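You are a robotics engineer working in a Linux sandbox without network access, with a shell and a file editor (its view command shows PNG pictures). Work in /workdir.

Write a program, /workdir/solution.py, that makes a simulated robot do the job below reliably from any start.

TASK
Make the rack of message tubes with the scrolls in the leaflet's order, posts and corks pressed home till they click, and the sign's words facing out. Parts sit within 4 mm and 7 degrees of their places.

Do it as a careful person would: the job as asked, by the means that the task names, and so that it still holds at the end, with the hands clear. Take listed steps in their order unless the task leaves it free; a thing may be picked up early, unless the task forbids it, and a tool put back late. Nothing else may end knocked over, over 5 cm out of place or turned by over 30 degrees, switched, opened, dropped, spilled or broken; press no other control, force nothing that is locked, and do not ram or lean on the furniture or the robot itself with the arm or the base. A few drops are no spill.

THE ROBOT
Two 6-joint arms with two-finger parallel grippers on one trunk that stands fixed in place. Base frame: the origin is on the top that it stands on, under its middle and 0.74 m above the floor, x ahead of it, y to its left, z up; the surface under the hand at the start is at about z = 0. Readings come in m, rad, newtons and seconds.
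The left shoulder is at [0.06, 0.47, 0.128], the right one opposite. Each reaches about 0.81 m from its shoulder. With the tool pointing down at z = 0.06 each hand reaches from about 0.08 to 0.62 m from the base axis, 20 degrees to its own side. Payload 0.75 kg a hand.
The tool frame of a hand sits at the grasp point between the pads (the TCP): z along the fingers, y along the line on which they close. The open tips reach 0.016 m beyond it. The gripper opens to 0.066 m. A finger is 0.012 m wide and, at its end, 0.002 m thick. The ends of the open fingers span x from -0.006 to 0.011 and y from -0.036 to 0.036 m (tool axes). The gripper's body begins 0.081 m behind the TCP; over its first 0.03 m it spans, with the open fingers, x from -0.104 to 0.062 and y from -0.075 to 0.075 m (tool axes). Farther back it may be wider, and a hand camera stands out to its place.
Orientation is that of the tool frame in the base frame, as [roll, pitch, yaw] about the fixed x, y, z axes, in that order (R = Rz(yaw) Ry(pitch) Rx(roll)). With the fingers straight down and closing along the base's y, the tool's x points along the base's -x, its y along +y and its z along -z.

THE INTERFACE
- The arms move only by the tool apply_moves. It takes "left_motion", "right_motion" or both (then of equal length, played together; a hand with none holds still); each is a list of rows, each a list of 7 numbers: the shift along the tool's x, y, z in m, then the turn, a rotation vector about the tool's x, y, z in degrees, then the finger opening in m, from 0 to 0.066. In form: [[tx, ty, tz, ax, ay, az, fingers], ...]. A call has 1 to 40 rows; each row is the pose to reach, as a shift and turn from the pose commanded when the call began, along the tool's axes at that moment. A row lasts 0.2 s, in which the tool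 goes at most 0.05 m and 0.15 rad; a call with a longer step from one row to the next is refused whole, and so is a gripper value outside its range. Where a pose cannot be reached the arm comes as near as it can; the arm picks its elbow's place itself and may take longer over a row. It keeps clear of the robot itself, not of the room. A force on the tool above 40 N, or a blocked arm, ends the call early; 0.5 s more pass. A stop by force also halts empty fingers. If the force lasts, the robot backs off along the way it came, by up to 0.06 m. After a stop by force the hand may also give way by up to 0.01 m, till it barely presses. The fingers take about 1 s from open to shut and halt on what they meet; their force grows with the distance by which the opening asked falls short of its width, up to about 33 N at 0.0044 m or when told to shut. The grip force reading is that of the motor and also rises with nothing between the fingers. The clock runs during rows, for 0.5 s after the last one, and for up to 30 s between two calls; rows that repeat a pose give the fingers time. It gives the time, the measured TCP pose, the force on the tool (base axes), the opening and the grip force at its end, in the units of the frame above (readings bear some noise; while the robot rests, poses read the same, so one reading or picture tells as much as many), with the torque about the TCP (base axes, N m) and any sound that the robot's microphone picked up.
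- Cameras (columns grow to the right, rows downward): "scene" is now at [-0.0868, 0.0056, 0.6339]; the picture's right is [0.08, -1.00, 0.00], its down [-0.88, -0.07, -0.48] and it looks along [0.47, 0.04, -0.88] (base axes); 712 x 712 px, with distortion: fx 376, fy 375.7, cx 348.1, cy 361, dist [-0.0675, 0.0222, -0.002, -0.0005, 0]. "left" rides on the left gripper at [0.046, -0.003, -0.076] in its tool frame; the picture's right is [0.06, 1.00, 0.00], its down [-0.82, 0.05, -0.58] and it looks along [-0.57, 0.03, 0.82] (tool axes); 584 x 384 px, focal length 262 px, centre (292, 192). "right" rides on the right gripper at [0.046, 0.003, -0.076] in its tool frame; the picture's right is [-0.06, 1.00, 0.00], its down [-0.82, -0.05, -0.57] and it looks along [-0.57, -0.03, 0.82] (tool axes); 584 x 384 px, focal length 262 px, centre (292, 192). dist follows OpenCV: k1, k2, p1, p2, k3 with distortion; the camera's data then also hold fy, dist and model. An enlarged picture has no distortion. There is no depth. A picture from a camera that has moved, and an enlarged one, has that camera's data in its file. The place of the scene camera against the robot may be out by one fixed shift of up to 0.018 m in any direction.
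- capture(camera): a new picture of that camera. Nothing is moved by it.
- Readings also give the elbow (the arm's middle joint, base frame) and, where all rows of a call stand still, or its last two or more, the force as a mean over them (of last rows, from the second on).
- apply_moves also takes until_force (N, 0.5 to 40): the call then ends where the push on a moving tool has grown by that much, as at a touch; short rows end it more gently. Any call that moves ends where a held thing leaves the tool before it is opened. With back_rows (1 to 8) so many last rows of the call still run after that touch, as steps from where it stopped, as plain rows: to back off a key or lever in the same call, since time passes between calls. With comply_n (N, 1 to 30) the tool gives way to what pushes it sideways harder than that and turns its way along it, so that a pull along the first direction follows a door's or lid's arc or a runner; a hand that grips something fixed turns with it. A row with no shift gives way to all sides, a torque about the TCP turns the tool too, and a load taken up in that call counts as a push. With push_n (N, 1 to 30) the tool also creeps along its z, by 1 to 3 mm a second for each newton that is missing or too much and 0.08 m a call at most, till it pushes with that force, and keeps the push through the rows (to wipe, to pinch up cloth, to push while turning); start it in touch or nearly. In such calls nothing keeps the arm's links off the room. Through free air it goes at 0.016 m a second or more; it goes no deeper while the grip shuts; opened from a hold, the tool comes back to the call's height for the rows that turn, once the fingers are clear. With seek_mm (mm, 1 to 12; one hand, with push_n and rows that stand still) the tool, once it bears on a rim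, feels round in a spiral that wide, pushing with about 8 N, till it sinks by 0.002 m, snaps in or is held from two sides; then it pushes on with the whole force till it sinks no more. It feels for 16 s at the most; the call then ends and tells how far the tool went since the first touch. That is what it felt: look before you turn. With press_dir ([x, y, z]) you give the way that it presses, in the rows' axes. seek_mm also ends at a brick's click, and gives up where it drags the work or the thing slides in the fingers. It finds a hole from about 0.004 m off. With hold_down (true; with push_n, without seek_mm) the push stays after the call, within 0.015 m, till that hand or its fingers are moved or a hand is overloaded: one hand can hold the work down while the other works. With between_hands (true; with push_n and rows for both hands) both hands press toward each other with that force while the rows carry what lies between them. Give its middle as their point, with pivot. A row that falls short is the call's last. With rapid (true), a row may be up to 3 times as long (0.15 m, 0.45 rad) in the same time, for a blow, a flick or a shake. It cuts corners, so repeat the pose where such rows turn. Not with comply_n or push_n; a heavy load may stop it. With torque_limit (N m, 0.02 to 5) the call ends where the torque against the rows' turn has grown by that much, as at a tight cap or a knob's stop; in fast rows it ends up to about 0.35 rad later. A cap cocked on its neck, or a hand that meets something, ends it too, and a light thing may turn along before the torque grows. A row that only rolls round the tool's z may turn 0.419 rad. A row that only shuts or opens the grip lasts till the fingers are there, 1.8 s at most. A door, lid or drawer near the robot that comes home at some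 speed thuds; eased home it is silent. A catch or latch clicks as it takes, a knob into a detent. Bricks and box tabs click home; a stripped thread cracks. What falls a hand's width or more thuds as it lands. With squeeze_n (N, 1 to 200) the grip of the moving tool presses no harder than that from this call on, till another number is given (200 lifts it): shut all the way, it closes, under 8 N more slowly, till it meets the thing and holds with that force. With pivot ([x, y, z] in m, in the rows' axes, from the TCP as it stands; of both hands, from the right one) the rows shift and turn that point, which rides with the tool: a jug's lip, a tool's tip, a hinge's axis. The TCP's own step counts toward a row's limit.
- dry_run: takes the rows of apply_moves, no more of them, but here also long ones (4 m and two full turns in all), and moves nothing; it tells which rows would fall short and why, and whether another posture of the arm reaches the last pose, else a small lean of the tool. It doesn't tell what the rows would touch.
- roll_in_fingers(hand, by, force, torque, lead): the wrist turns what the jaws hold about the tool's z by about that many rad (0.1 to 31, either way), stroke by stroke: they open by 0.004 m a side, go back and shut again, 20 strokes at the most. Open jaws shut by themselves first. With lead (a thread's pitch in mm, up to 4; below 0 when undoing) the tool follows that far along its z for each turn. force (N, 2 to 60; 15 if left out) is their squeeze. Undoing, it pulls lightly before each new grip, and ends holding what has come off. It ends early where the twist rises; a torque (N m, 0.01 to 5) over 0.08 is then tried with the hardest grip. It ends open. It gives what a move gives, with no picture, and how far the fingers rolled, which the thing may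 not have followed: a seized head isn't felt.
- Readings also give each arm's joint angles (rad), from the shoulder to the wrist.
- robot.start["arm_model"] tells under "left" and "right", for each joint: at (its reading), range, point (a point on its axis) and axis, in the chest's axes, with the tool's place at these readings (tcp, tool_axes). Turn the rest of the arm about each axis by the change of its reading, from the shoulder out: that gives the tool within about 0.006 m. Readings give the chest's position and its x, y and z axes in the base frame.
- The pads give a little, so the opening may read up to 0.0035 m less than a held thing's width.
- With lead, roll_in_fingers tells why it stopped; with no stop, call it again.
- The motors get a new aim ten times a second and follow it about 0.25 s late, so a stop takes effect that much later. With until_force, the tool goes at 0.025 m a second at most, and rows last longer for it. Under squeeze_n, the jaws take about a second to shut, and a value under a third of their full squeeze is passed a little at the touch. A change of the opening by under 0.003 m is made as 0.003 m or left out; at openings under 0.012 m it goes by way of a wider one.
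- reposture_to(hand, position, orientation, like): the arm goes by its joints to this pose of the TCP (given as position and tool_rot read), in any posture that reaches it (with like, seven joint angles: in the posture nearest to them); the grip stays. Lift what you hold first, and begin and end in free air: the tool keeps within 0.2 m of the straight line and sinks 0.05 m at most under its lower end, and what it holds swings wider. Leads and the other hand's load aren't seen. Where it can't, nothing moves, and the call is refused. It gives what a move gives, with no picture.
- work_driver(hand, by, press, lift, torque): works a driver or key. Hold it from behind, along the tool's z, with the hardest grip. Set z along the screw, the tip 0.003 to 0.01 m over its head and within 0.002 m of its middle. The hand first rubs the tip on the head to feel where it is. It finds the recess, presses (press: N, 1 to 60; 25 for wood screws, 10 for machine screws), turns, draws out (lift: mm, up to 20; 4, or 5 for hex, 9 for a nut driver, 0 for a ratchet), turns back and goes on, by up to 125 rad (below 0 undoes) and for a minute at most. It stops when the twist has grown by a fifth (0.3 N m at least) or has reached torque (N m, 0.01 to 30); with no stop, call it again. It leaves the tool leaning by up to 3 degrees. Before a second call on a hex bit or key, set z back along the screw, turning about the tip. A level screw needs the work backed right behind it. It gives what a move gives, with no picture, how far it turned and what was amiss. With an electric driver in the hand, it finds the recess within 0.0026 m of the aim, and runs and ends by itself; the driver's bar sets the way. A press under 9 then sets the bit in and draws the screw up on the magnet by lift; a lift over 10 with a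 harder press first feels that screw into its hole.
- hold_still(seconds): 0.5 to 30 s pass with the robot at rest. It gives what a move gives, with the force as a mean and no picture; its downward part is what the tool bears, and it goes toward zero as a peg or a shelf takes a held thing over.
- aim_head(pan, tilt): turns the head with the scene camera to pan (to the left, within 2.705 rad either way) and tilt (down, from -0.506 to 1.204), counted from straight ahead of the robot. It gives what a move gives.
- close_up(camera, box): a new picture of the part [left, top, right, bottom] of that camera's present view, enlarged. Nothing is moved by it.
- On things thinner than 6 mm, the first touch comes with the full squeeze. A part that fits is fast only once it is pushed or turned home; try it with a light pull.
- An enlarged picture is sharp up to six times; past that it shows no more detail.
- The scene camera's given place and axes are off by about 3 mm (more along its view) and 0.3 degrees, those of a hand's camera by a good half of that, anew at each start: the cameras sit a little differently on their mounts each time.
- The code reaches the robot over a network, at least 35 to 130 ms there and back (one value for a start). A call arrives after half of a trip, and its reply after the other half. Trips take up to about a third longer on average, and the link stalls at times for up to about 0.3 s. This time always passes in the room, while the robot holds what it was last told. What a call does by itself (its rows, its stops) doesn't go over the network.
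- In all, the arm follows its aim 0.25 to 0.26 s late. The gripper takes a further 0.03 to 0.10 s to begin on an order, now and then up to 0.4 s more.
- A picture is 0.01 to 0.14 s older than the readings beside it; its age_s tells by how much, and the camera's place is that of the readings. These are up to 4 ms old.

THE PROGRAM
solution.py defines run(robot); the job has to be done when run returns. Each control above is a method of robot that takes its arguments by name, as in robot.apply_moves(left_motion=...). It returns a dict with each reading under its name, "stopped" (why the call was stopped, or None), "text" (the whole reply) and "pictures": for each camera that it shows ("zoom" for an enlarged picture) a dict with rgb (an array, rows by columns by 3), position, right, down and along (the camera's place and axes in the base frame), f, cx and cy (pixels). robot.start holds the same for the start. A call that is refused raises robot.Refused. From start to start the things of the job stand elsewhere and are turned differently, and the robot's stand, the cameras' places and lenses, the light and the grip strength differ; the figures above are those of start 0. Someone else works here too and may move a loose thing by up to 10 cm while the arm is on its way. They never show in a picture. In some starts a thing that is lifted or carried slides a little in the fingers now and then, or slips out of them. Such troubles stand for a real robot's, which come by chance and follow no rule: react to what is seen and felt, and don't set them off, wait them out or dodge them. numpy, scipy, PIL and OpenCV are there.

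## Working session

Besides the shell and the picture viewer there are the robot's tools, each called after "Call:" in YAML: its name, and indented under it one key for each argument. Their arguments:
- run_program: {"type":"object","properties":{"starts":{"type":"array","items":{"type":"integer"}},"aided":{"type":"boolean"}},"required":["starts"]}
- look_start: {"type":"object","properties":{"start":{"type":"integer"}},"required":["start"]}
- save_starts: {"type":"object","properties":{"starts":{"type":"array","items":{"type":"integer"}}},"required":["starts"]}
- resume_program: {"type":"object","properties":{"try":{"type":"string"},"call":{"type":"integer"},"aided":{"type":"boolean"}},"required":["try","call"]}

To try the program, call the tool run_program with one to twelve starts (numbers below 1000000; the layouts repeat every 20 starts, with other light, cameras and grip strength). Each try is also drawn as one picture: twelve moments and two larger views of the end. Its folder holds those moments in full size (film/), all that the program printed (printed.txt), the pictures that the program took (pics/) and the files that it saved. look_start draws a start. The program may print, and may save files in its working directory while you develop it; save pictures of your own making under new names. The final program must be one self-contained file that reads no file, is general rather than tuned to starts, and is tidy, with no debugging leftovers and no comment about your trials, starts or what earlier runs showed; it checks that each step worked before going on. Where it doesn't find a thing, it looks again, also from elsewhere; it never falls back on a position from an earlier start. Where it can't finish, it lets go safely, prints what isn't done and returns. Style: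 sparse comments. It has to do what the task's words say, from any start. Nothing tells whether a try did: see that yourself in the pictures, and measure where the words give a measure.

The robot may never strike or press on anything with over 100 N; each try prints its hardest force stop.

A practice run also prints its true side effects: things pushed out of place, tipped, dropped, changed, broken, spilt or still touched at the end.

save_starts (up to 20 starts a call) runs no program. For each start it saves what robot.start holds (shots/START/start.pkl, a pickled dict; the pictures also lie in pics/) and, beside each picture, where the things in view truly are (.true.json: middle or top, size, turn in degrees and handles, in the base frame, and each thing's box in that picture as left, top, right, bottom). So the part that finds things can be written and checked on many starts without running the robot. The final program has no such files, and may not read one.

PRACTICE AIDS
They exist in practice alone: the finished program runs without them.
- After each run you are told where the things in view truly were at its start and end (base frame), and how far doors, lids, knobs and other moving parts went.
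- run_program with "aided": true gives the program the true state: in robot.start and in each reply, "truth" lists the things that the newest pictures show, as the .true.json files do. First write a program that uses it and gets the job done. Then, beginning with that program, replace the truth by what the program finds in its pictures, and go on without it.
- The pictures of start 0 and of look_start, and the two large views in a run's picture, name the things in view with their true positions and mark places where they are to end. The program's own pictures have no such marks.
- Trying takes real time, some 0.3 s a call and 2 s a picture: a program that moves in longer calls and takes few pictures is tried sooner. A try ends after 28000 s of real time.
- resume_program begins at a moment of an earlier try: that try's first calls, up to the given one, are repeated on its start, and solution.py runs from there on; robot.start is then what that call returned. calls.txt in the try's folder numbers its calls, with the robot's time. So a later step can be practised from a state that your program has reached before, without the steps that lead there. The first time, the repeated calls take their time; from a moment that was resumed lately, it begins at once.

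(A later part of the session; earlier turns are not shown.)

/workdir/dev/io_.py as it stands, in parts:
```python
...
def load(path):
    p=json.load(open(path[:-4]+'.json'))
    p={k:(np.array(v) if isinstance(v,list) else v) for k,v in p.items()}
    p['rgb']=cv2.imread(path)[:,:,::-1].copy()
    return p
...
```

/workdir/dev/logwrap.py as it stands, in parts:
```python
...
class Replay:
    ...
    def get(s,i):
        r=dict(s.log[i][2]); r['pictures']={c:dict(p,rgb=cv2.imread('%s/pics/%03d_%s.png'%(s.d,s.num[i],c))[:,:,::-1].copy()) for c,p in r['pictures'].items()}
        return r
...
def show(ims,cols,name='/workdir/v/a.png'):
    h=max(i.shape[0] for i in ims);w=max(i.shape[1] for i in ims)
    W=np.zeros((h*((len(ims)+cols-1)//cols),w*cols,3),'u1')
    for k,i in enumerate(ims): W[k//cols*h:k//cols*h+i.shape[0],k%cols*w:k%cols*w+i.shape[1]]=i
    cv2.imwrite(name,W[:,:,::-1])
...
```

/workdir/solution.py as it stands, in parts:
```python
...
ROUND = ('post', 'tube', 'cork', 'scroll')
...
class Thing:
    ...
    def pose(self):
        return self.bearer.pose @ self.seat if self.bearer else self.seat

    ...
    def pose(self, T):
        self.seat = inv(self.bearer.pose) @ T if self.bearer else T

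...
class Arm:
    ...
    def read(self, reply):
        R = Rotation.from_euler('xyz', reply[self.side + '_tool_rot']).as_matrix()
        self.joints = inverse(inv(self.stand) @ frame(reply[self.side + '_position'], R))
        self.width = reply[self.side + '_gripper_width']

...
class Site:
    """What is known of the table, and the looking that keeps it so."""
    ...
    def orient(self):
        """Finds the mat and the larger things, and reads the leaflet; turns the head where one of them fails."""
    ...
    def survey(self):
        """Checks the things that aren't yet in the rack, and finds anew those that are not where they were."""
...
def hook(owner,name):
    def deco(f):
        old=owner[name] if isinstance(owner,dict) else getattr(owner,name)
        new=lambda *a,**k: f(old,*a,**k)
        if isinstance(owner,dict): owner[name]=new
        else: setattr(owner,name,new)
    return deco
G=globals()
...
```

```bash
cd /workdir && cat src/f_plan.py; cat dev/lib.py; ls dev
```

```text
# ---------------------------------------------------------------- planning

# The height on a thing that is gripped, and the tool's z at which that point lies.
GRIP_POINT = {'post': (0.029, 0.008), 'tube': (0.074, 0.007), 'cork': (0.0165, 0.0115), 'scroll': (0.059, 0.009),
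              'plate': (0.003, 0.0125), 'sign': (0.027, 0.0135)}
OPENING = {'post': 0.028, 'tube': 0.035, 'cork': 0.035, 'scroll': 0.024, 'plate': 0.056, 'sign': 0.0125}
PAD_X = 0.003
PITCHES = np.array([-180, -150, -135, -120, -90, -55, -45, -35, -25, -12, 0, 12, 22, 32, 42, 52, 60, 90, 120, 135, 150]) * DEG
TRANSFER_COST = 2.5
# By how much the middle of a route may go up, and in toward the shoulder.
DETOURS = ((0, 0), (0.02, 0), (0.04, 0.03), (0.06, 0.07), (0.08, 0.12), (0.10, 0.2), (0.02, -0.04), (0.05, -0.08))


def holds_for(kind):
    """Poses of a thing in the tool frame; at pitch 0 the fingers point at its top."""
    height, depth = GRIP_POINT[kind]
    if kind in ROUND:
        shallow = max(depth, FINGER_TIP - 0.35 * SOLIDS[kind][0][0] - 0.001)
        grips = [(shallow if abs(p) > 0.5 else depth, turn(1, np.pi + p)) for p in PITCHES]
    else:
        grips = [(depth, turn(1, np.pi + p) @ turn(2, s * np.pi / 2)) for p in PITCHES[7:14] for s in (1, -1)]
    return np.array([frame([PAD_X, 0, z], R) @ frame([0, 0, -height]) for z, R in grips])


def pokes_for(kind):
    """Poses of a thing in the tool frame that have the lowest corner of the shut fingers on its top."""
    turns = holds_for(kind)[:, :3, :3]
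    turns = turns[turns[:, 2, 2] < -0.8]
    tips = lattice([PAD_X], [0], [FINGER_TIP]) - np.outer(np.sign(turns[:, 0, 2].round(3)), [0.005, 0, 0])
    return frame(tips, turns) @ frame([0, 0, -SOLIDS[kind][-1][2]])


def spins(kind, pose):
    """The poses that look the same as this one."""
    if kind not in ROUND:
        return pose @ frame(R=turn(2, np.array([0, np.pi] if kind == 'plate' else [0])))
    if abs(pose[2, 2]) > 0.9:
        return pose @ frame(R=turn(2, np.arange(36) * 10 * DEG))
    level = unit(np.cross(UP, pose[:3, 2]))
    flat = frame(pose[:3, 3], np.c_[np.cross(level, pose[:3, 2]), level, pose[:3, 2]])
    return flat @ frame(R=turn(2, np.add.outer([0, 180], [0, -12, 12, -25, 25]).ravel() * DEG))


def end_on(holds):
    """The cost of holds in which the hand's camera looks along the thing, and so can't tell where its foot is."""
    return 4 * np.exp(-(norm(np.cross(holds[:, :3, 2], [-0.48, 0, 0.88]), axis=1) / 0.3) ** 2)


class Space:
    """What the grippers must keep off, and the height that clears the parts."""

    def __init__(self, things, fixed):
        self.footprints = fixed + [row for t in things for row in t.footprints()]
        self.clear = 0.022 + max([0.06] + [row[-1] for t in things if t.kind != 'leaflet' for row in t.footprints()])

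    def hover(self, tools, low=1.0):
        """Raises the tool poses till the fingers and the lowest point of their load clear the parts."""
        return lifted(tools, np.maximum(self.clear - np.minimum(low, tools[..., 2, 3] - 0.018), 0.02))

    def rate(self, arms, thing, pose, holds, care=1.0):
        """For each arm and hold, the cost of coming straight down to the thing at that pose, and the best tool pose."""
        tools = spins(thing.kind, pose) @ inv(holds)[:, None]
        hovers = self.hover(tools, lowest(thing, pose))
        cost = []
        for arm in arms:
            q, above = arm.joints_for(tools), arm.joints_for(hovers)
            ok = arm.reaches(q) & arm.reaches(above) & (abs(q - above).max(-1) < 1.2) & (tools[..., 2, 2] < -0.45)
            strain = 0.6 * q[..., 3] ** 2 + 0.04 * q[..., 5] ** 2 + np.exp((JOINT_LOW[2] - above[..., 2]) / 0.12)
            cost.append(np.where(ok, strain + 2 * care * (1 + tools[..., 2, 2]), np.inf))
        cost = np.array(cost)
        ok = np.isfinite(cost).any(0)
        if ok.any():
            points, margin = gripper_points(OPENING[thing.kind])
            P = carry(tools[ok], points)
            room = (distances(self.footprints, P) - margin).min(1)
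            ground = (distances([(0, 0, 0, *MAT_HALF, 0, MAT_TOP), (0, 0, 0, 9, 9, 0, 0)], P) - margin).min(1)
            cost[:, ok] += np.exp(np.minimum(1.2 - room / 0.003 + 2 * (room < 0.001), 9)) + np.exp(np.minimum(-ground / 0.001, 9))
            cost[:, ok] += np.where((room > -0.002) & (ground > -0.0015), 0, np.inf)
        return cost.min(-1), tools[np.arange(len(holds)), cost.argmin(-1)]

    def spots(self, count):
        """Free places well apart, in the scene camera's sight."""
        xy = lattice(np.arange(-0.22, 0.03, 0.01), np.arange(-0.37, 0.375, 0.01))
        low, high = (distances(self.footprints, np.c_[xy, np.full(len(xy), z)]) for z in (0.0, 0.05))
        worth = np.minimum(low, 0.05) + np.minimum(high, 0.06) - 0.03 * abs(xy[:, 1]) - 0.02 * (floor_at(xy) == 0)
        free = (low > 0.024) & (abs((abs(xy) - MAT_HALF).max(1)) > 0.028)
        found = []
        while free.any() and len(found) < count:
            i = np.argmax(np.where(free, worth, -1))
            found.append((np.r_[xy[i], floor_at(xy[i])], min(low[i], abs((abs(xy[i]) - MAT_HALF).max()))))
            free &= norm(xy - xy[i], axis=1) > 0.075
        return found

    def resting_poses(self, thing, upright):
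        """Poses in which the thing may be put down for a while: on its foot, or else in the other ways."""
        spots = self.spots(12)
        if upright:
            return [frame(p) for p, _ in spots] if thing.kind != 'scroll' else []
        roomy = [p for p, room in spots if room > thing.length / 2 + 0.012][:4]
        lying = [frame(p + thing.radius * UP, turn(2, a * DEG) @ turn(1, np.pi / 2)) @ frame([0, 0, -thing.length / 2])
                 for p in roomy for a in range(0, 360, 60)]
        if thing.kind == 'cork':
            return [frame(p + thing.length * UP, turn(0, np.pi)) for p in roomy] + lying
        return lying

    def route(self, arm, goal):
        """Joint vias from the arm's aim to the goal that keep the gripper and its load off the things."""
        points, margin = gripper_points(max(arm.opening, 0.03))
        if arm.held:
            load = carry(arm.held.seat, arm.held.corners())
            points, margin = np.vstack([points, load]), np.r_[margin, np.zeros(len(load))]
        best = None
        for up, inward in DETOURS:
            between = np.linspace(arm.aim, goal, 5)[1:-1]
            T = arm.tool(between)
            vias = arm.joints_for(frame(up * UP + inward * unit((arm.shoulder - T[:, :3, 3]) * [1, 1, 0])) @ T)
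            vias = [between[1]] if not up else list(vias[arm.reaches(vias) & (abs(vias - between).max(1) < 1.2)])
            path = np.vstack([np.linspace(a, b, 8) for a, b in zip([arm.aim] + vias, vias + [goal])])[2:-2]
            room = (distances(self.footprints, carry(lifted(arm.tool(path), -0.008), points)) - margin).min()
            room -= 0.01 * (~arm.off_wall(path)).sum()
            if best is None or room > best[0] + 0.002:
                best = room, vias + [goal]
            if room > 0.008:
                break
        return best[1]


def plan(site, things, goal, care=1.0, regrip=False):
    """The first move on the cheapest way of one of the things to the goal, or with no goal onto its foot at a free spot.

    Gives the cost, the thing, the arm, the hold and the pose to take it to.
    """
    first, arms = things[0], site.arms
    holds = holds_for(first.kind)
    if first.bearer in arms:
        holds = np.vstack([holds, first.seat[None]])
        picks = np.full((1, len(arms), len(holds)), np.inf)
        picks[0, arms.index(first.bearer), -1] = 0
    else:
        picks = np.array([site.space(t).rate(arms, t, t.pose, holds)[0] for t in things])
    space = site.space(*things[:len(things) == 1])
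    later = site.space(first.bearer in arms and first, ahead=True)
    ends = [goal] if goal is not None else later.resting_poses(first, True)
    poses, costs = [], []
    for stage in range(3 if first.kind in ROUND and np.isfinite(picks).any() else 1):
        more = ends if stage == 0 else later.resting_poses(first, stage == 1)
        poses += more
        costs += [space.rate(arms, first, pose, holds, care if stage == 0 else 1.0)[0] for pose in more]
        table = np.array(costs).reshape(-1, len(arms), len(holds))
        if goal is not None and first.kind in ROUND:
            table[0] += end_on(holds)
            table[0, :, -1] += 20 * regrip
        to_go = np.where(np.arange(len(poses)) < len(ends), 0, np.inf)
        for _ in range(4):
            onward = table + to_go[:, None, None]
            via = TRANSFER_COST + (table + onward.min(0, initial=np.inf)).min((1, 2))
            to_go = np.minimum(to_go, via)
        total = picks + onward.min(0, initial=np.inf)
        if total.min() < picks.min() + (stage + 1) * (TRANSFER_COST + 1.5 * stage):
            break
    if not np.isfinite(total).any():
        return np.inf, None, None, None, None
    t, a, h = np.unravel_index(total.argmin(), total.shape)
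    return total.min(), things[t], arms[a], holds[h], poses[onward[:, a, h].argmin()]


import sys,glob,pickle,time; sys.path.insert(0,'/workdir/dev')
exec(''.join(open(f).read() for f in sorted(glob.glob('/workdir/src/[a-y]_*.py'))))
import logwrap
np.set_printoptions(precision=1,suppress=True,linewidth=200)
def mk(v):
    rgb=cv2.imdecode(v[0],1); w=View(dict(rgb=rgb,f=v[2],cx=v[3][0]+.5,cy=v[3][1]+.5),v[1]); w.free=np.unpackbits(v[4])[:rgb.shape[0]*rgb.shape[1]].reshape(rgb.shape[:2]).astype('f4'); return w
def cases(p):
    for f in sorted(glob.glob('/workdir/runs/%s/cases.pkl'%p)):
        for c in pickle.load(open(f,'rb')): c['run']=f.split('/')[-2]; yield c
def crop(v,t,size=200,r=None,draw=False):
    u=v.project(t.middle); h=(r or .65*t.length+.008)*v.f/norm(t.middle-v.eye); k=size/2/h
    M=np.array([[k,0,size/2-k*u[0]],[0,k,size/2-k*u[1]]]); im=cv2.warpAffine(v.rgb,M,(size,size),flags=cv2.INTER_CUBIC)
    if draw:
        for p in v.project(placed(t.pose,t.contour(v.eye))[:,:3]): cv2.circle(im,tuple(((M@[*p,1])*8).round().astype(int)),5,(255,0,0),-1,cv2.LINE_AA,3)
    return im
__pycache__
cache.py
core.py
corkcases.pkl
devtail.py
ed.py
hand.py
handposes.pkl
io_.py
kin.py
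lib.py
logwrap.py
mosaics.pkl
mouth.pkl
pics.py
see.py
site1.pkl
st.py
summ.py
t1.py
t10.py
t11.py
t12.py
t2.py
t3.py
t4.py
t5.py
t5b.py
t6.py
t7.py
t8.py
t9.py
u1.py
u10.py
u11.py
u2.py
u3.py
u4.py
u5.py
u6.py
u7.py
u8.py
u9.py
w1.py
w10.py
w11.py
w12.py
w13.py
w14.py
w15.py
w2.py
w3.py
w4.py
w5.py
w6.py
w7.py
w8.py
w9.py
x1.py
x2.py
x3.py
x4.py
x5.py
x6.py
```

```bash
cd /workdir && grep -E 'SURVEY|PLAN|SETBACK|STEP' runs/021_start12/notes.txt | cut -c1-330 | sed -n '1,30p;60,85p'; cat dev/pics.py; python3 dev/pics.py 021/12:40s,41s,39s,38s 2>&1 | tail -2; ls runs/021_start12 | head -20 | tr '\n' ' '
```

```text
[9] STEP 0
[40] SURVEY t[-26 361  53]:0.98 t[ 94 108  52]:0.95 t[130 213  53]:0.91 t[158 315  53]:0.74 t[174 144   9]:0.58 p[-76 346  19]:1.23 p[-75 387  19]:1.19 c[  -4 -178   20]:1.37 c[120 383  21]:1.26 c[  34 -387   20]:1.11 c[97 14 20]:1.11 c[ -96 -225   22]:0.58
[40] STEP 1 post 0.11
[40] PLAN post cost 5.25 left from [-74.8 387.2  18.8] up 0.0 pitch 42 goal cpu 1.1
[45] SETBACK no room for the left hand with the post
[46] PLAN post cost 5.37 left from [-75.1 387.3  19.2] up -0.0 pitch 60 (array([-130.,  320.,   10.]), 1) cpu 1.0
[65] PLAN post cost 0.314 left from [-130.2  321.    35. ] up 1.0 pitch 12 goal cpu 0.1
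[87] STEP 2 post -0.11
[87] PLAN post cost 5.64 left from [-75.6 346.   19. ] up 0.0 pitch 60 (array([ -20., -250.,   10.]), 1) cpu 1.0
[104] PLAN post cost 0.307 right from [ -20. -249.   35.] up 1.0 pitch 12 goal cpu 0.2
[137] STEP 3
[137] PLAN none tube
[137] PLAN cork cost 49.8 right from [ -95.6 -225.2   22.3] up -0.0 pitch 52 (array([-130., -330.,   10.]), 1) cpu 0.8
[145] SETBACK the fingers missed the cork
[183] SURVEY t[-26 361  52]:0.98 t[ 94 108  52]:0.95 t[130 213  52]:0.91 c[  -4 -178   20]:1.37 c[120 384  21]:1.26 c[  34 -388   20]:1.11 c[97 14 20]:1.11 t[157 315  53]:0.83 t[-214  451   13]:0.55 c[ -96 -223   23]:0.60
[183] PLAN none tube
[183] PLAN cork cost 51.2 right from [ -96.1 -223.2   22.8] up -0.0 pitch 42 (array([-130.,  180.,   10.]), 1) cpu 0.8
[187] SETBACK no room for the right hand with the cork
[188] PLAN cork cost 39.1 right from [ -97.7 -223.3   22.7] up -0.0 pitch 90 (array([ -14.9, -258.9,   22.5]), 0) cpu 2.1
[192] SETBACK the cork is not where it was
[221] SURVEY t[-26 361  52]:0.98 t[ 94 108  53]:0.95 t[130 213  53]:0.91 c[  -4 -178   20]:1.37 c[120 383  21]:1.26 c[  34 -388   20]:1.11 c[97 14 20]:1.11 t[158 315  53]:0.83 t[ 75 260  54]:0.76 c[ -97 -250   23]:0.77
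[221] PLAN none cork
[221] STEP 4 plate 0
[221] PLAN plate cost 0.771 left from [-95.1   0.1  21.4] up 1.0 pitch 12 goal cpu 0.0
[244] STEP 5 tube -0.08
[244] PLAN tube cost 1.04 left from [ 74.6 260.3  53.6] up 1.0 pitch 32 goal cpu 0.4
[270] STEP 6 tube -0.04
[270] PLAN tube cost 0.763 left from [-25.9 361.   52.4] up 1.0 pitch 22 goal cpu 0.3
[299] STEP 7 tube 0
[299] PLAN tube cost 0.568 left from [129.9 213.   52.6] up 1.0 pitch 22 goal cpu 0.2
[694] PLAN cork cost 2.81 left from [ 35.1 414.9  10. ] up 1.0 pitch 22 goal cpu 0.9
[731] STEP 20 sign 0
[731] PLAN sign cost 32.4 right from [ -95.3 -239.9   25. ] up 1.0 pitch -12 goal cpu 0.0
import cv2,sys,glob
sys.path.insert(0,'/workdir/dev'); import logwrap
ims=[]
for a in sys.argv[1:]:
    d,ns=a.split(':'); d=glob.glob('/workdir/runs/%s_start%s'%tuple(d.split('/')))[0]; fs=sorted(glob.glob(d+'/o*.jpg'))
    for n in ns.split(','):
        f=fs[int(n)] if n[0]=='-' else d+'/o%04d%s.jpg'%(int(n.rstrip('s')),'s'*n.endswith('s'))
        im=cv2.imread(f)[:,:,::-1]
        if im.shape[:2]==(384,584): im=im[:,100:484]
        if im.shape[1]<800: im=cv2.resize(im,(400,400),interpolation=cv2.INTER_AREA)
        ims.append(im)
logwrap.show(ims,min(4,len(ims)) if ims[0].shape[1]<800 else 1)
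       ~~~~~~~~~~~~~^^^^^^^^^^
TypeError: 'NoneType' object is not subscriptable
calls.txt film film.png log.pkl notes.txt o0040s.jpg o0045.jpg o0050.jpg o0059.jpg o0059s.jpg o0069.jpg o0077.jpg o0077s.jpg o0091.jpg o0100.jpg o0100s.jpg o0109.jpg o0118.jpg o0118s.jpg o0127.jpg 
```

```bash
cd /workdir && python3 dev/pics.py 021/12:40s && python3 -c "
import cv2; print(cv2.imread('v/a.png').shape)"
```

```text
(713, 1798, 3)
```

View /workdir/v/a.png

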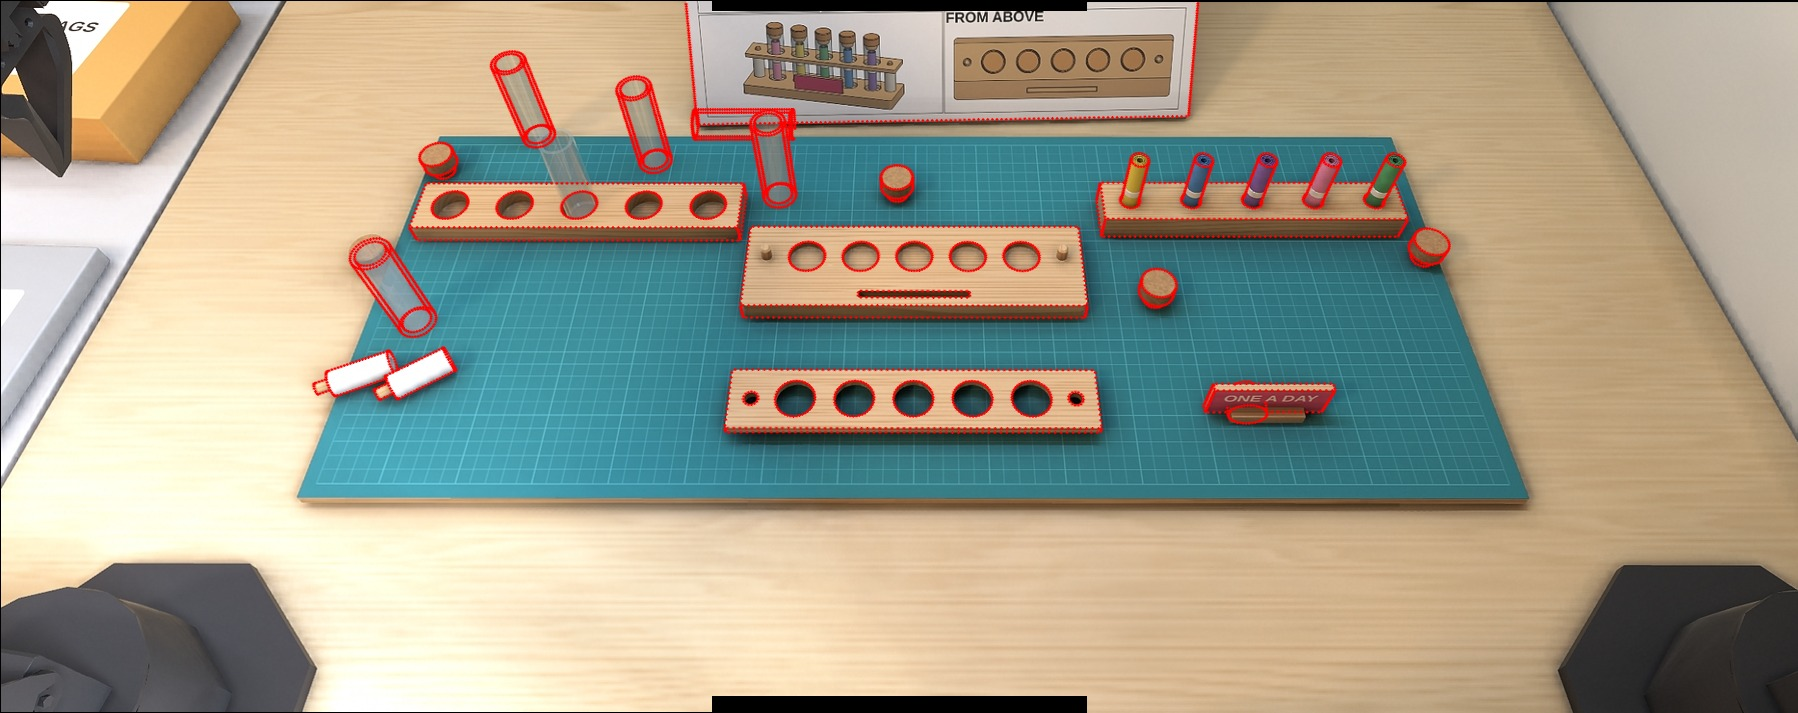

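```bash
cd /workdir && cat src/b_things.py; ls runs/021_start12/film | tr '\n' ' '; for f in runs/0{19,20,21}_start*/notes.txt; do grep -m1 SURVEY $f | sed -E 's/\[[^]]*\]//g'; done
```

```text
# ---------------------------------------------------------------- the things of the job

MAT_HALF, MAT_TOP = np.array([0.16, 0.40]), 0.010
GRID_PITCH = 0.010
ROW_X, POCKETS, STUDS = 0.008, np.arange(2, -3, -1) * 0.040, (0.110, -0.110)
SLOT_X = -0.026
BASE_HEIGHT, POCKET_DEPTH, SLOT_DEPTH = 0.016, 0.006, 0.006
POST_BODY = 0.040

# A solid is (radius or box half sizes, bottom, top); a hole is (x, y, radius) in the top face.
SOLIDS = {
    'post': [(0.009, 0, POST_BODY), (0.004, POST_BODY, 0.050)],
    'tube': [(0.01275, 0, 0.085)],
    'cork': [(0.008, 0, 0.009), (0.0125, 0.009, 0.0205)],
    'scroll': [(0.0065, 0, 0.066)],
    'plate': [((0.022, 0.125), 0, 0.006)],
    'sign': [((0.0025, 0.040), 0, 0.030)],
    'base': [((0.036, 0.125), 0, BASE_HEIGHT)],
    'tube block': [((0.022, 0.125), 0, 0.016)],
    'scroll block': [((0.018, 0.115), 0, 0.022)],
    'leaflet': [((0.001, 0.2125), 0, 0.302)],
}
HOLES = {
    'plate': [(0, y, 0.0134) for y in POCKETS] + [(0, y, 0.005) for y in STUDS],
    'base': [(ROW_X, y, 0.0134) for y in POCKETS],
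    'tube block': [(0, k * 0.050, 0.0135) for k in range(-2, 3)],
    'scroll block': [(0, k * 0.047, 0.0075) for k in range(-2, 3)],
}
TUBE_WALLS = [(0.01275, 0.002, 0.085), (0.010, 0.004, 0.085)]
ROUND = ('post', 'tube', 'cork', 'scroll')
# The turns that leave a thing's outline nearly as it was.
FLIPS = {kind: frame([0, 0, z], turn(0, np.pi))
         for kind, z in (('post', POST_BODY), ('tube', 0.085), ('cork', 0.0205), ('scroll', 0.066))}


class Thing:
    """A thing with its origin at its bottom; it moves along with its bearer, a hand or another thing."""
    surety = 0.03

    def __init__(self, kind, pose, hue=None):
        self.kind, self.hue = kind, hue
        self.bearer, self.seat, self.riders = None, pose, []
        self.solids = SOLIDS[kind]
        self.length = self.solids[-1][2]
        self.radius = max(np.ravel(s[0])[0] for s in self.solids)

    @property
    def pose(self):
        return self.bearer.pose @ self.seat if self.bearer else self.seat

    @pose.setter
    def pose(self, T):
        self.seat = inv(self.bearer.pose) @ T if self.bearer else T

    def rest_on(self, bearer, pose):
        self.bearer = bearer
        self.pose = pose

    def at(self, x=0.0, y=0.0, z=0.0):
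        return self.pose[:3] @ [x, y, z, 1]

    @property
    def middle(self):
        return self.at(z=self.length / 2)

    @property
    def standing(self):
        return self.pose[2, 2] > 0.9

    def hides(self, eye, points, grow=-0.0003):
        """Which of the points the thing hides from the eye."""
        back = inv(self.pose)
        P = carry(back, points)
        d = carry(back, eye[None]) - P
        d = np.where(abs(d) < 1e-9, 1e-9, d)
        hidden = np.zeros(len(P), bool)
        for size, bottom, top in self.solids:
            spans = [((bottom - grow - P[:, 2]) / d[:, 2], (top + grow - P[:, 2]) / d[:, 2])]
            if self.kind in ROUND:
                a = (d[:, :2] ** 2).sum(1)
                b = (d[:, :2] * P[:, :2]).sum(1) / a
                s = np.sqrt(np.maximum(b * b - ((P[:, :2] ** 2).sum(1) - (size + grow) ** 2) / a, 0))
                spans.append((-b - s, -b + s))
            else:
                spans += [((-h - grow - P[:, k]) / d[:, k], (h + grow - P[:, k]) / d[:, k])
                          for k, h in enumerate(size)]
            spans = np.sort(spans, 1)
            hidden |= np.maximum(spans[:, 0].max(0), 0) < np.minimum(spans[:, 1].min(0), 1)
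        return hidden

    def contour(self, eye, step=0.002):
        """The edges that show from the eye, in the thing's own frame."""
        e = carry(inv(self.pose), eye[None])[0]
        edges = [circle(*hole, self.length, step) for hole in HOLES.get(self.kind, [])]
        for size, bottom, top in TUBE_WALLS if self.kind == 'tube' else self.solids:
            if self.kind in ROUND:
                spread = np.arccos(min(1, size / (norm(e[:2]) + 1e-9)))
                sides = [size * np.array([np.cos(a), np.sin(a)])
                         for a in np.arctan2(e[1], e[0]) + np.array([-spread, spread])]
                edges += [circle(0, 0, size, z, step) for z in (bottom, top)]
            else:
                sides = lattice([-1, 1], [-1, 1]) * size
                edges += [rectangle(0, 0, *size, z, 2 * step) for z in (bottom, top)]
            edges += [segment((*p, bottom), (*p, top), step) for p in sides]
        if self.kind == 'base':
            edges.append(rectangle(SLOT_X, 0, 0.00275, 0.0405, self.length, 2 * step))
        edges = np.vstack(edges + [placed(t.seat, t.contour(eye, 2 * step)) for t in self.riders])
        if self.kind == 'tube':
            return edges
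        return edges[~self.hides(eye, carry(self.pose, edges[:, :3]), -0.0001)]

    def corners(self):
        """Points whose hull is the thing, in its own frame."""
        rims = [circle(0, 0, size, z, 0.006) if self.kind in ROUND else rectangle(0, 0, *size, z, 0.008)
                for size, *ends in self.solids for z in ends]
        return np.vstack(rims)[:, :3]

    def footprints(self):
        """Rows of x, y, yaw, half length, half width, corner radius, top."""
        if self.kind in ROUND and abs(self.pose[2, 2]) > 0.9:
            return [(*self.at(z=(bottom + top) / 2)[:2], 0, 0, 0, r, max(self.at(z=bottom)[2], self.at(z=top)[2]))
                    for r, bottom, top in self.solids]
        if self.kind == 'leaflet':
            yaw, half = np.arctan2(-self.pose[0, 1], self.pose[1, 1]), self.solids[0][0][1]
            return [(*(self.at(z=z)[:2] + [0.1, 0]), yaw, 0.1, half, 0, self.at(z=z + 0.03)[2])
                    for z in np.arange(0, self.length, 0.03)]
        P = carry(self.pose, self.corners())
        (x, y), (w, h), angle = cv2.minAreaRect(P[:, :2].astype('f4') * 1000)
        return [(x / 1000, y / 1000, angle * DEG, w / 2000, h / 2000, 0, P[:, 2].max())]


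def lowest(thing, pose=None):
    return carry(thing.pose if pose is None else pose, thing.corners())[:, 2].min()


def hidden_by(things, eye, points, grow=-0.0003):
    hidden = np.zeros(len(points), bool)
    for thing in things:
        hidden |= thing.hides(eye, points, grow)
    return hidden


def distances(footprints, points):
    """Distance of each point from the nearest of the upright columns."""
    nearest = np.full(points.shape[:-1], 1.0)
    lo, hi = points.reshape(-1, 3).min(0), points.reshape(-1, 3).max(0)
    for x, y, yaw, half_x, half_y, r, top in footprints:
        reach = np.hypot(half_x, half_y) + r + 0.04
        if top + 0.04 < lo[2] or (lo[:2] - reach > (x, y)).any() or (hi[:2] + reach < (x, y)).any():
            continue
        dx, dy = points[..., 0] - x, points[..., 1] - y
        c, s = np.cos(yaw), np.sin(yaw)
        u, v = abs(c * dx + s * dy) - half_x, abs(c * dy - s * dx) - half_y
        side = np.hypot(np.maximum(u, 0), np.maximum(v, 0)) + np.minimum(np.maximum(u, v), 0) - r
        above = points[..., 2] - top
        d = np.hypot(np.maximum(side, 0), np.maximum(above, 0)) + np.minimum(np.maximum(side, above), 0)
        nearest = np.minimum(nearest, d)
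    return nearest


def floor_at(xy):
    return np.where((abs(xy[..., :2]) < MAT_HALF).all(-1), MAT_TOP, 0.0)


00_0s.png 01_35s.png 02_88s.png 03_128s.png 04_188s.png 05_265s.png 06_342s.png 07_472s.png 08_648s.png 09_798s.png 10_935s.png 11_1082s.png  SURVEY t:1.04 t:0.96 t:0.92 t:0.91 t:0.74 p:1.16 p:1.15 c:1.33 c:1.31 c:1.25 c:1.25 c:0.96
 SURVEY t:1.02 t:0.95 t:0.93 t:0.92 t:0.89 p:1.32 p:1.29 c:1.35 c:1.35 c:1.31 c:1.25 c:1.22
 SURVEY t:1.03 t:1.02 t:0.99 t:0.99 t:0.68 p:1.30 p:1.28 c:1.34 c:1.33 c:1.33 c:1.31 c:1.26
 SURVEY t:1.06 t:1.03 t:0.95 t:0.85 t:0.85 p:1.25 p:1.24 c:1.32 c:1.31 c:1.25 c:1.06 c:0.98
 SURVEY t:1.17 t:0.99 t:0.95 t:0.93 t:0.87 p:1.36 p:1.28 c:1.39 c:1.32 c:1.32 c:1.26 c:1.20
 SURVEY t:1.14 t:1.06 t:1.03 t:0.98 t:0.55 p:1.16 p:1.05 c:1.36 c:1.32 c:1.25 c:1.16 c:1.16
 SURVEY t:1.07 t:1.04 t:1.00 t:0.93 p:1.34 p:1.26 c:1.40 c:1.32 c:1.31 c:1.29 c:1.28
 SURVEY t:1.07 t:0.99 t:0.99 t:0.96 t:0.93 p:1.34 p:1.28 c:1.34 c:1.32 c:1.30 c:1.30 c:1.15
 SURVEY t:1.12 t:1.03 t:0.97 t:0.95 t:0.93 p:1.34 p:1.26 c:1.38 c:1.34 c:1.32 c:1.32 c:1.13
 SURVEY t:1.17 t:1.15 t:1.09 t:0.94 t:0.93 p:1.28 p:1.20 c:1.34 c:1.33 c:1.31 c:1.27 c:1.12
 SURVEY t:0.98 t:0.95 t:0.91 t:0.74 t:0.58 p:1.23 p:1.19 c:1.37 c:1.26 c:1.11 c:1.11 c:0.58
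 SURVEY t:0.98 t:0.83 t:0.73 t:0.59 t:0.54 p:0.93 p:0.85 c:1.11 c:1.11 c:1.07 c:1.06 c:1.05
 SURVEY t:0.99 t:0.97 t:0.95 t:0.94 t:0.88 p:1.31 p:1.12 c:1.32 c:1.15 c:1.09 c:1.08 c:1.05
 SURVEY t:1.13 t:0.95 t:0.90 t:0.89 t:0.83 p:1.29 p:1.26 c:1.33 c:1.31 c:1.30 c:1.10 c:0.97
```

```bash
cd /workdir && grep -E 'SURVEY' runs/021_start12/notes.txt | cut -c1-10; ls runs/021_start12/pics | sed -n '1,400p' | tr '\n' ' ' | cut -c1-600; echo; cat dev/logwrap.py | head -90; python3 - <<'E'
import json,glob
j=json.load(open(sorted(glob.glob('/workdir/shots/12/pics/*scene.true.json'))[0]))
print(type(j), (j if isinstance(j,list) else list(j.items()))[:2])
for t in (j if isinstance(j,list) else j['things']): print({k:v for k,v in t.items() if k in('name','middle','top','size','turn')})
E
```

```text
[40] SURVE
[183] SURV
[221] SURV
[694] SURV
000_left.json 000_left.png 000_right.json 000_right.png 000_scene.json 000_scene.png 004_scene.json 004_scene.png 005_zoom.json 005_zoom.png 006_zoom.json 006_zoom.png 007_zoom.json 007_zoom.png 008_zoom.json 008_zoom.png 009_zoom.json 009_zoom.png 013_left.json 013_left.png 016_left.json 016_left.png 020_left.json 020_left.png 024_left.json 024_left.png 027_left.json 027_left.png 032_right.json 032_right.png 036_right.json 036_right.png 039_right.json 039_right.png 043_right.json 043_right.png 046_right.json 046_right.png 052_left.json 052_left.png 053_zoom.json 053_zoom.png 058_left.json 058

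import pickle,glob,cv2,numpy as np
class Rec:
    def __init__(s,robot):
        s.r=robot; s.start=robot.start; s.Refused=robot.Refused; s.log=[('start',{},s.strip(robot.start))]; s.truth=robot.start.get('truth')
    def strip(s,r):
        return {a:(b if a!='pictures' else {c:{x:y for x,y in p.items() if x!='rgb'} for c,p in b.items()}) for a,b in r.items() if a!='truth' or r['pictures']}
    def __getattr__(s,n):
        def f(**k):
            r=getattr(s.r,n)(**k); s.log.append((n,k,s.strip(r))); s.truth=r.get('truth'); return r
        return f
    def save(s): pickle.dump(s.log,open('log.pkl','wb'))
class Done(Exception): pass
class Replay:
    class Refused(Exception): pass
    def __init__(s,d,stop=None):
        s.d=d; s.log=pickle.load(open(d+'/log.pkl','rb')); s.i=0; s.stop=stop; s.num=dict(zip([i for i,l in enumerate(s.log) if l[2]['pictures']],sorted({int(f.split('/')[-1].split('_')[0]) for f in glob.glob(d+'/pics/*.png')}))); s.start=s.get(0); s.truth=s.start.get('truth')
    def get(s,i):
        r=dict(s.log[i][2]); r['pictures']={c:dict(p,rgb=cv2.imread('%s/pics/%03d_%s.png'%(s.d,s.num[i],c))[:,:,::-1].copy()) for c,p in r['pictures'].items()}
        return r
    def __getattr__(s,n):
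        def f(**k):
            s.i+=1
            if s.i>=len(s.log) or s.i==s.stop or s.log[s.i][0]!=n: raise Done((s.i,n))
            r=s.get(s.i); s.truth=r.get('truth',s.truth); return r
        return f
    def save(s): pass
def draw(v,P,col=(255,0,0),img=None,k=1):
    img=cv2.resize(v.rgb,None,fx=k,fy=k,interpolation=cv2.INTER_CUBIC) if img is None else img
    for u in (v.project(P[:,:3])+.5)*k-.5:
        if abs(u).max()<5000: cv2.circle(img,tuple((u*8).astype(int)),6,col,-1,cv2.LINE_AA,3)
    return img
def show(ims,cols,name='/workdir/v/a.png'):
    h=max(i.shape[0] for i in ims);w=max(i.shape[1] for i in ims)
    W=np.zeros((h*((len(ims)+cols-1)//cols),w*cols,3),'u1')
    for k,i in enumerate(ims): W[k//cols*h:k//cols*h+i.shape[0],k%cols*w:k%cols*w+i.shape[1]]=i
    cv2.imwrite(name,W[:,:,::-1])
import io
def dumps(obj,G):
    class P(pickle.Pickler):
        def persistent_id(s,o):
            if isinstance(o,type) and G.get(o.__name__) is o and o.__name__ in ('Site','Thing','Arm','View','Space','Link'): return o.__name__
        def reducer_override(s,o):
            if type(o).__name__ in ('Site','Thing','Arm','View','Space','Link'): return _new,(type(o),),o.__dict__
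            return NotImplemented
    f=io.BytesIO(); P(f).dump(obj); return f.getvalue()
def _new(c): return c.__new__(c)
def loads(b,G):
    class U(pickle.Unpickler):
        def persistent_load(s,n): return G[n]
    return U(io.BytesIO(b)).load()
<class 'dict'> [('time_s', 0.0), ('things', [{'name': 'rack top plate', 'centre': [0.27, 0.015, 0.021], 'size': [0.25, 0.044, 0.006], 'yaw': -90.0, 'tilt': 0, 'foot_top_z': [0.018, 0.024], 'box': [304, 453, 419, 481]}, {'name': 'message tube', 'centre': [0.438, 0.274, 0.056], 'size': [0.026, 0.024, 0.085], 'yaw': 101.0, 'tilt': 0, 'foot_top_z': [0.013, 0.098], 'box': [257, 377, 273, 404]}, {'name': 'pink message scroll', 'centre': [0.437, -0.292, 0.046], 'size': [0.013, 0.013, 0.066], 'yaw': -90.0, 'tilt': 0, 'foot_top_z': [0.013, 0.079], 'box': [482, 399, 494, 415]}, {'name': 'message tube', 'centre': [0.523, 0.33, 0.053], 'size': [0.026, 0.024, 0.085], 'yaw': 145.0, 'tilt': 0, 'foot_top_z': [0.01, 0.095], 'box': [247, 354, 262, 382]}, {'name': 'yellow message scroll', 'centre': [0.437, -0.151, 0.046], 'size': [0.013, 0.013, 0.066], 'yaw': -90.0, 'tilt': 0, 'foot_top_z': [0.013, 0.079], 'box': [428, 395, 436, 412]}, {'name': 'message tube', 'centre': [0.339, 0.376, 0.053], 'size': [0.026, 0.024, 0.085], 'yaw': -168.0, 'tilt': 0, 'foot_top_z': [0.01, 0.095], 'box': [203, 406, 224, 435]}, {'name': 'green message scroll', 'centre': [0.437, -0.339, 0.046], 'size': [0.013, 0.013, 0.066], 'yaw': -90.0, 'tilt': 0, 'foot_top_z': [0.013, 0.079], 'box': [501, 400, 513, 416]}, {'name': 'message tube', 'centre': [0.495, 0.228, 0.053], 'size': [0.026, 0.024, 0.085], 'yaw': -147.0, 'tilt': 0, 'foot_top_z': [0.01, 0.095], 'box': [286, 364, 294, 391]}, {'name': 'blue message scroll', 'centre': [0.437, -0.198, 0.046], 'size': [0.013, 0.013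, 0.066], 'yaw': -90.0, 'tilt': 0, 'foot_top_z': [0.013, 0.079], 'box': [445, 397, 456, 413]}, {'name': 'message tube', 'centre': [0.459, 0.123, 0.053], 'size': [0.026, 0.024, 0.085], 'yaw': -70.0, 'tilt': 0, 'foot_top_z': [0.01, 0.095], 'box': [319, 377, 330, 404]}, {'name': 'purple message scroll', 'centre': [0.437, -0.245, 0.046], 'size': [0.013, 0.013, 0.066], 'yaw': -90.0, 'tilt': 0, 'foot_top_z': [0.013, 0.079], 'box': [464, 398, 475, 414]}, {'name': 'rack sign', 'centre': [0.27, -0.225, 0.025], 'size': [0.08, 0.005, 0.03], 'yaw': -90.0, 'tilt': 0, 'foot_top_z': [0.01, 0.04], 'box': [450, 468, 492, 479]}, {'name': 'rack post', 'centre': [0.29, 0.402, 0.019], 'size': [0.018, 0.018, 0.05], 'yaw': 24.0, 'tilt': 90, 'foot_top_z': [0.008, 0.03], 'box': [188, 438, 212, 451]}, {'name': 'rack post', 'centre': [0.289, 0.361, 0.019], 'size': [0.018, 0.018, 0.05], 'yaw': 34.0, 'tilt': 90, 'foot_top_z': [0.008, 0.03], 'box': [205, 439, 228, 453]}, {'name': 'cork stopper', 'centre': [0.486, 0.399, 0.021], 'size': [0.026, 0.025, 0.021], 'yaw': 122.0, 'tilt': 0, 'foot_top_z': [0.01, 0.031], 'box': [224, 379, 234, 389]}, {'name': 'cork stopper', 'centre': [0.4, 0.43, 0.011], 'size': [0.026, 0.025, 0.021], 'yaw': -146.0, 'tilt': 0, 'foot_top_z': [0.0, 0.021], 'box': [202, 404, 214, 414]}])]
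{'name': 'rack top plate', 'size': [0.25, 0.044, 0.006]}
{'name': 'message tube', 'size': [0.026, 0.024, 0.085]}
{'name': 'pink message scroll', 'size': [0.013, 0.013, 0.066]}
{'name': 'message tube', 'size': [0.026, 0.024, 0.085]}
{'name': 'yellow message scroll', 'size': [0.013, 0.013, 0.066]}
{'name': 'message tube', 'size': [0.026, 0.024, 0.085]}
{'name': 'green message scroll', 'size': [0.013, 0.013, 0.066]}
{'name': 'message tube', 'size': [0.026, 0.024, 0.085]}
{'name': 'blue message scroll', 'size': [0.013, 0.013, 0.066]}
{'name': 'message tube', 'size': [0.026, 0.024, 0.085]}
{'name': 'purple message scroll', 'size': [0.013, 0.013, 0.066]}
{'name': 'rack sign', 'size': [0.08, 0.005, 0.03]}
{'name': 'rack post', 'size': [0.018, 0.018, 0.05]}
{'name': 'rack post', 'size': [0.018, 0.018, 0.05]}
{'name': 'cork stopper', 'size': [0.026, 0.025, 0.021]}
{'name': 'cork stopper', 'size': [0.026, 0.025, 0.021]}
```

```bash
cd /workdir && export OMP_NUM_THREADS=1 OPENBLAS_NUM_THREADS=1 && cat > dev/y1.py <<'E'
import sys; sys.path.insert(0,'/workdir/dev')
exec(open('/workdir/solution.py').read())
d='/workdir/runs/021_start12'
R=logwrap.Replay(d)
idx=[i for i in range(656,696) if R.log[i][2]['pictures']]
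print([(i,list(R.log[i][2]['pictures'])) for i in idx])
ims=[list(R.get(i)['pictures'].values())[0]['rgb'] for i in idx if 'zoom' not in R.log[i][2]['pictures']]
z=cv2.imread(d+'/o0694s.jpg')[:,:,::-1]
logwrap.show([ims[2],ims[7],ims[5],z[250:634,700:1284]],2)
E
python3 dev/y1.py
```

```text
[(661, ['zoom']), (662, ['zoom']), (663, ['zoom']), (666, ['left']), (669, ['left']), (672, ['left']), (675, ['left']), (678, ['left']), (682, ['right']), (685, ['right']), (688, ['right']), (691, ['right']), (694, ['right'])]
```

View /workdir/v/a.png

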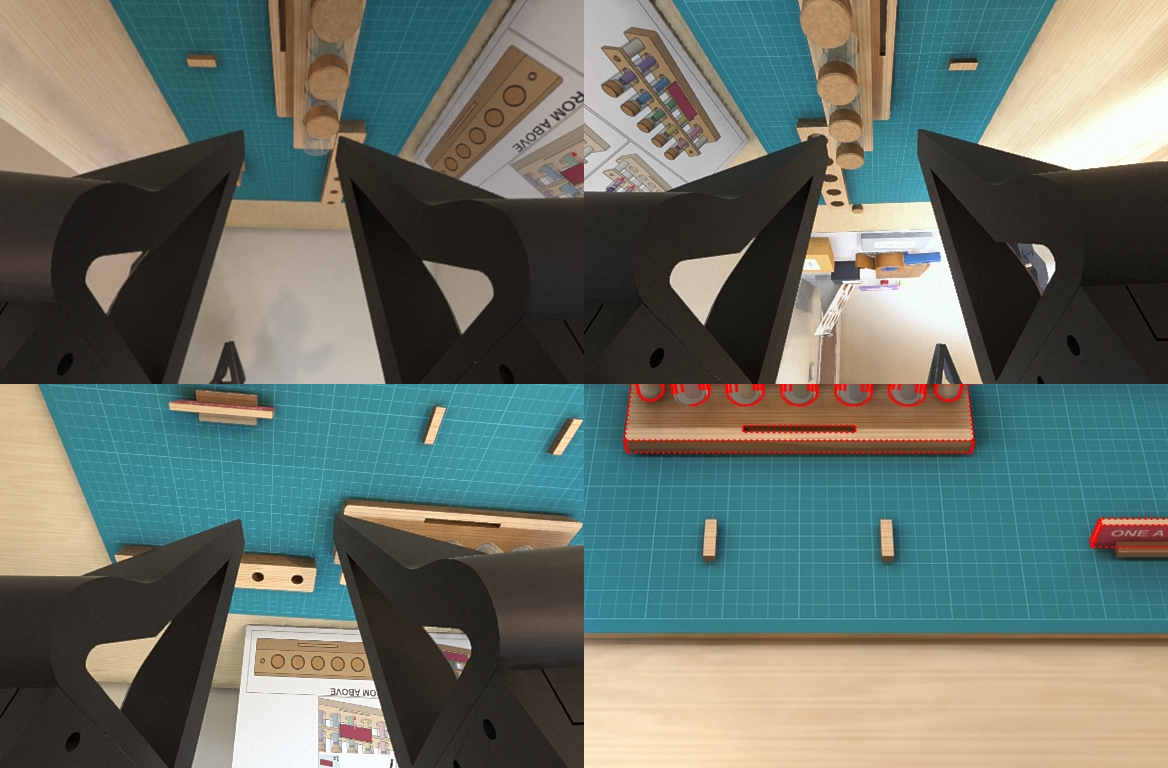

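```bash
cd /workdir && export OMP_NUM_THREADS=1 OPENBLAS_NUM_THREADS=1 && cat > dev/y2.py <<'E'
import sys; sys.path.insert(0,'/workdir/dev')
exec(open('/workdir/solution.py').read())
G['picture']=lambda *a,**k:None
verbose=len(sys.argv)==2
@hook(G,'guesses')
def _(old,views,kind,*a):
    for g in old(views,kind,*a):
        yield g
        if verbose and kind in ROUND: print(kind,' '.join('%s%s:%.2f/%.2f'%('|' if abs(t.pose[2,2])>.9 else '-',(t.middle*1e3).round().astype(int),t.edge,t.colour) for t in g if hasattr(t,'edge')))
for d in sys.argv[1:]:
    ROBOT=logwrap.Replay(d); site=Site(ROBOT); LOG.clear(); site.orient()
    t=time.time()
    try: site.survey()
    except logwrap.Done as e: print('done',e)
    print(d[5:],[l for l in LOG if 'SURVEY' in l],'%.0fs'%(time.time()-t))
E
python3 dev/y2.py runs/021_start12
```

```text
tube |[ 94 108  52]:0.47/0.95 -[123 115  20]:0.32/0.82 -[177 135   7]:0.25/0.64 |[133 118  53]:0.25/0.59
tube |[-26 361  53]:0.53/0.89 -[ -1 382  26]:0.33/0.63 |[-63 330  53]:0.21/0.58 -[-30 360  16]:0.18/0.44
tube |[130 213  53]:0.50/0.80 -[158 224  25]:0.27/0.65 -[167 228  17]:0.24/0.65 |[148 220  53]:0.18/0.42
tube |[158 315  53]:0.43/0.62 -[189 332  15]:0.28/0.71 |[168 320  43]:0.37/0.63 -[205 340  16]:0.25/0.56
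post -[-76 346  19]:0.82/0.82 -[-76 365  22]:0.22/0.42 |[-80 352  35]:0.25/0.57 -[-70 338  19]:0.67/0.79 -[-79 354  19]:0.27/0.53 |[-81 355  25]:0.30/0.54
cork |[97 14 20]:0.86/1.00 -[97 12 23]:0.30/0.96 -[99 12 23]:0.31/0.99 -[95 13 22]:0.32/0.97 |[102  14  21]:0.28/0.88 -[98 16 23]:0.31/0.95 -[96 16 23]:0.29/0.88 -[101  15  23]:0.30/0.99
cork -[  -3 -179   23]:0.27/0.86 |[  -4 -178   20]:0.87/0.99 -[  -4 -179   23]:0.26/0.81 -[   4 -179   22]:0.26/0.79 -[  -3 -177   23]:0.23/0.80 |[   0 -179   20]:0.27/0.86 -[  -3 -176   23]:0.27/0.89 -[  -5 -177   22]:0.33/0.89
cork -[  34 -391   23]:0.65/0.99 |[  34 -388   20]:0.89/0.99 -[  37 -390   23]:0.48/0.98 -[  36 -388   22]:0.29/0.95 -[  38 -395   17]:0.32/0.91 -[  40 -393   19]:0.37/0.93 -[  39 -395   14]:0.22/0.65 -[  34 -386   25]:0.39/0.98 |[  37 -391   21]:0.24/0.97 -[  33 -388   21]:0.32/0.92 -[  34 -390   23]:0.31/0.82 -[  49 -407   12]:0.15/0.23 -[  45 -398   16]:0.25/0.41 -[  43 -397   12]:0.18/0.65
cork -[125 385  22]:0.54/0.91 -[122 388  22]:0.66/0.92 -[125 388  21]:0.62/0.92 |[124 387  20]:0.36/0.89 -[121 386  22]:0.40/0.75 -[137 398   6]:0.34/0.84 -[139 398   6]:0.46/0.90 -[131 387  23]:0.24/0.49 -[123 385  21]:0.39/0.94 -[129 391  18]:0.27/0.81 |[120 384  20]:0.82/0.92 -[124 386  21]:0.36/0.91 -[137 401  12]:0.20/0.43 -[141 399   9]:0.30/0.49
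cork |[ -98 -250   20]:0.27/0.31 -[ -96 -248   22]:0.26/0.16 |[ -95 -257   20]:0.31/0.38 -[ -94 -252   22]:0.26/0.10
021_start12 ['[40] SURVEY t[-26 361  53]:0.98 t[ 94 108  52]:0.95 t[130 213  53]:0.91 t[158 315  53]:0.74 t[175 145   9]:0.58 p[-76 346  19]:1.23 p[-75 387  19]:1.18 c[  34 -388   20]:1.39 c[  -4 -178   20]:1.37 c[97 14 20]:1.36 c[120 384  20]:1.27 c[ -97 -223   23]:0.51'] 9s
```

```bash
cd /workdir && python3 - <<'E'
import re,glob,collections,numpy as np
D=collections.defaultdict(list)
for f in glob.glob('runs/0[12][901]_start*/notes.txt'):
    if 'start13' in f or 'start15' in f or '/010' in f or '/011' in f: continue
    L=open(f).read().split('\n'); per=collections.defaultdict(list)
    for l in L:
        m=re.match(r'\[(\d+)\]\s+fit (\w+) r(\d+) \[.*\] ([\d.]+)',l)
        if m: per[m[1],m[2],m[3]].append(float(m[4]))
    for (c,k,r),v in per.items(): D[k,r].append((max(v),f[5:-10]+':'+c))
for k in sorted(D):
    v=sorted(D[k]); a=np.array([x for x,_ in v]); print(k,len(a),np.percentile(a,[0,5,25,50,90]).round(2),[ '%s=%.2f'%(n,x) for x,n in v[:4]] if k[1]=='7' else '')
E
sed -n '/^\[10[0-9]\] STEP 2/,/ENTER/p' runs/021_start14/notes.txt | cut -c1-200 | head -40; grep -n "STEP 2" runs/021_start14/notes.txt
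```

```text
('base', '5') 259 [0.29 0.56 0.65 0.68 0.81] 
('cork', '12') 54 [0.36 0.57 0.59 0.64 0.72] 
('cork', '4') 54 [0.35 0.52 0.62 0.65 0.7 ] 
('cork', '5') 7 [0.41 0.54 0.84 0.84 0.89] 
('cork', '7') 62 [0.18 0.47 0.77 0.83 0.9 ] ['019_start4:401=0.18', '021_start12:192=0.28', '020_start10:525=0.38', '021_start12:187=0.47']
('cork', '8') 16 [0.59 0.63 0.68 0.71 0.78] 
('leaflet', '20') 12 [0.87 0.88 0.92 0.95 0.97] 
('plate', '12') 8 [0.72 0.73 0.74 0.75 0.81] 
('plate', '4') 8 [0.72 0.72 0.74 0.75 0.81] 
('plate', '5') 6 [0.84 0.84 0.86 0.93 0.95] 
('plate', '7') 8 [0.84 0.84 0.87 0.88 0.88] ['019_start4:121=0.84', '019_start5:128=0.85', '019_start8:139=0.87', '021_start14:168=0.87']
('plate', '8') 4 [0.74 0.74 0.74 0.75 0.78] 
('post', '12') 51 [0.49 0.59 0.72 0.76 0.8 ] 
('post', '4') 51 [0.36 0.44 0.69 0.74 0.79] 
('post', '7') 57 [0.13 0.34 0.83 0.85 0.91] ['019_start0:81=0.13', '019_start3:81=0.16', '021_start14:117=0.28', '021_start14:129=0.36']
('post', '8') 4 [0.84 0.84 0.85 0.87 0.88] 
('scroll', '12') 42 [0.74 0.75 0.8  0.82 0.87] 
('scroll', '4') 42 [0.53 0.59 0.78 0.81 0.86] 
('scroll', '7') 31 [0.72 0.73 0.75 0.77 0.82] ['020_start11:351=0.72', '020_start11:372=0.73', '021_start12:446=0.73', '019_start3:359=0.73']
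('scroll', '8') 20 [0.62 0.64 0.66 0.7  0.79] 
('sign', '12') 7 [0.69 0.7  0.73 0.74 0.76] 
('sign', '4') 7 [0.58 0.61 0.68 0.71 0.74] 
('sign', '5') 12 [0.77 0.78 0.8  0.82 0.84] 
('sign', '7') 5 [0.83 0.83 0.85 0.92 0.94] ['020_start11:598=0.83', '020_start10:617=0.85', '019_start4:562=0.92', '021_start12:734=0.93']
('sign', '8') 2 [0.53 0.54 0.6  0.67 0.79] 
('tube', '12') 52 [0.33 0.39 0.5  0.53 0.68] 
('tube', '3') 6 [0.45 0.46 0.49 0.53 0.67] 
('tube', '4') 142 [0.18 0.29 0.44 0.5  0.68] 
('tube', '5') 2 [0.59 0.59 0.6  0.6  0.62] 
('tube', '7') 42 [0.37 0.4  0.5  0.58 0.7 ] ['019_start3:264=0.37', '019_start4:211=0.39', '019_start3:223=0.40', '019_start8:315=0.41']
('tube', '8') 20 [0.47 0.51 0.61 0.63 0.67] 
71:[93] STEP 2 post -0.11
```

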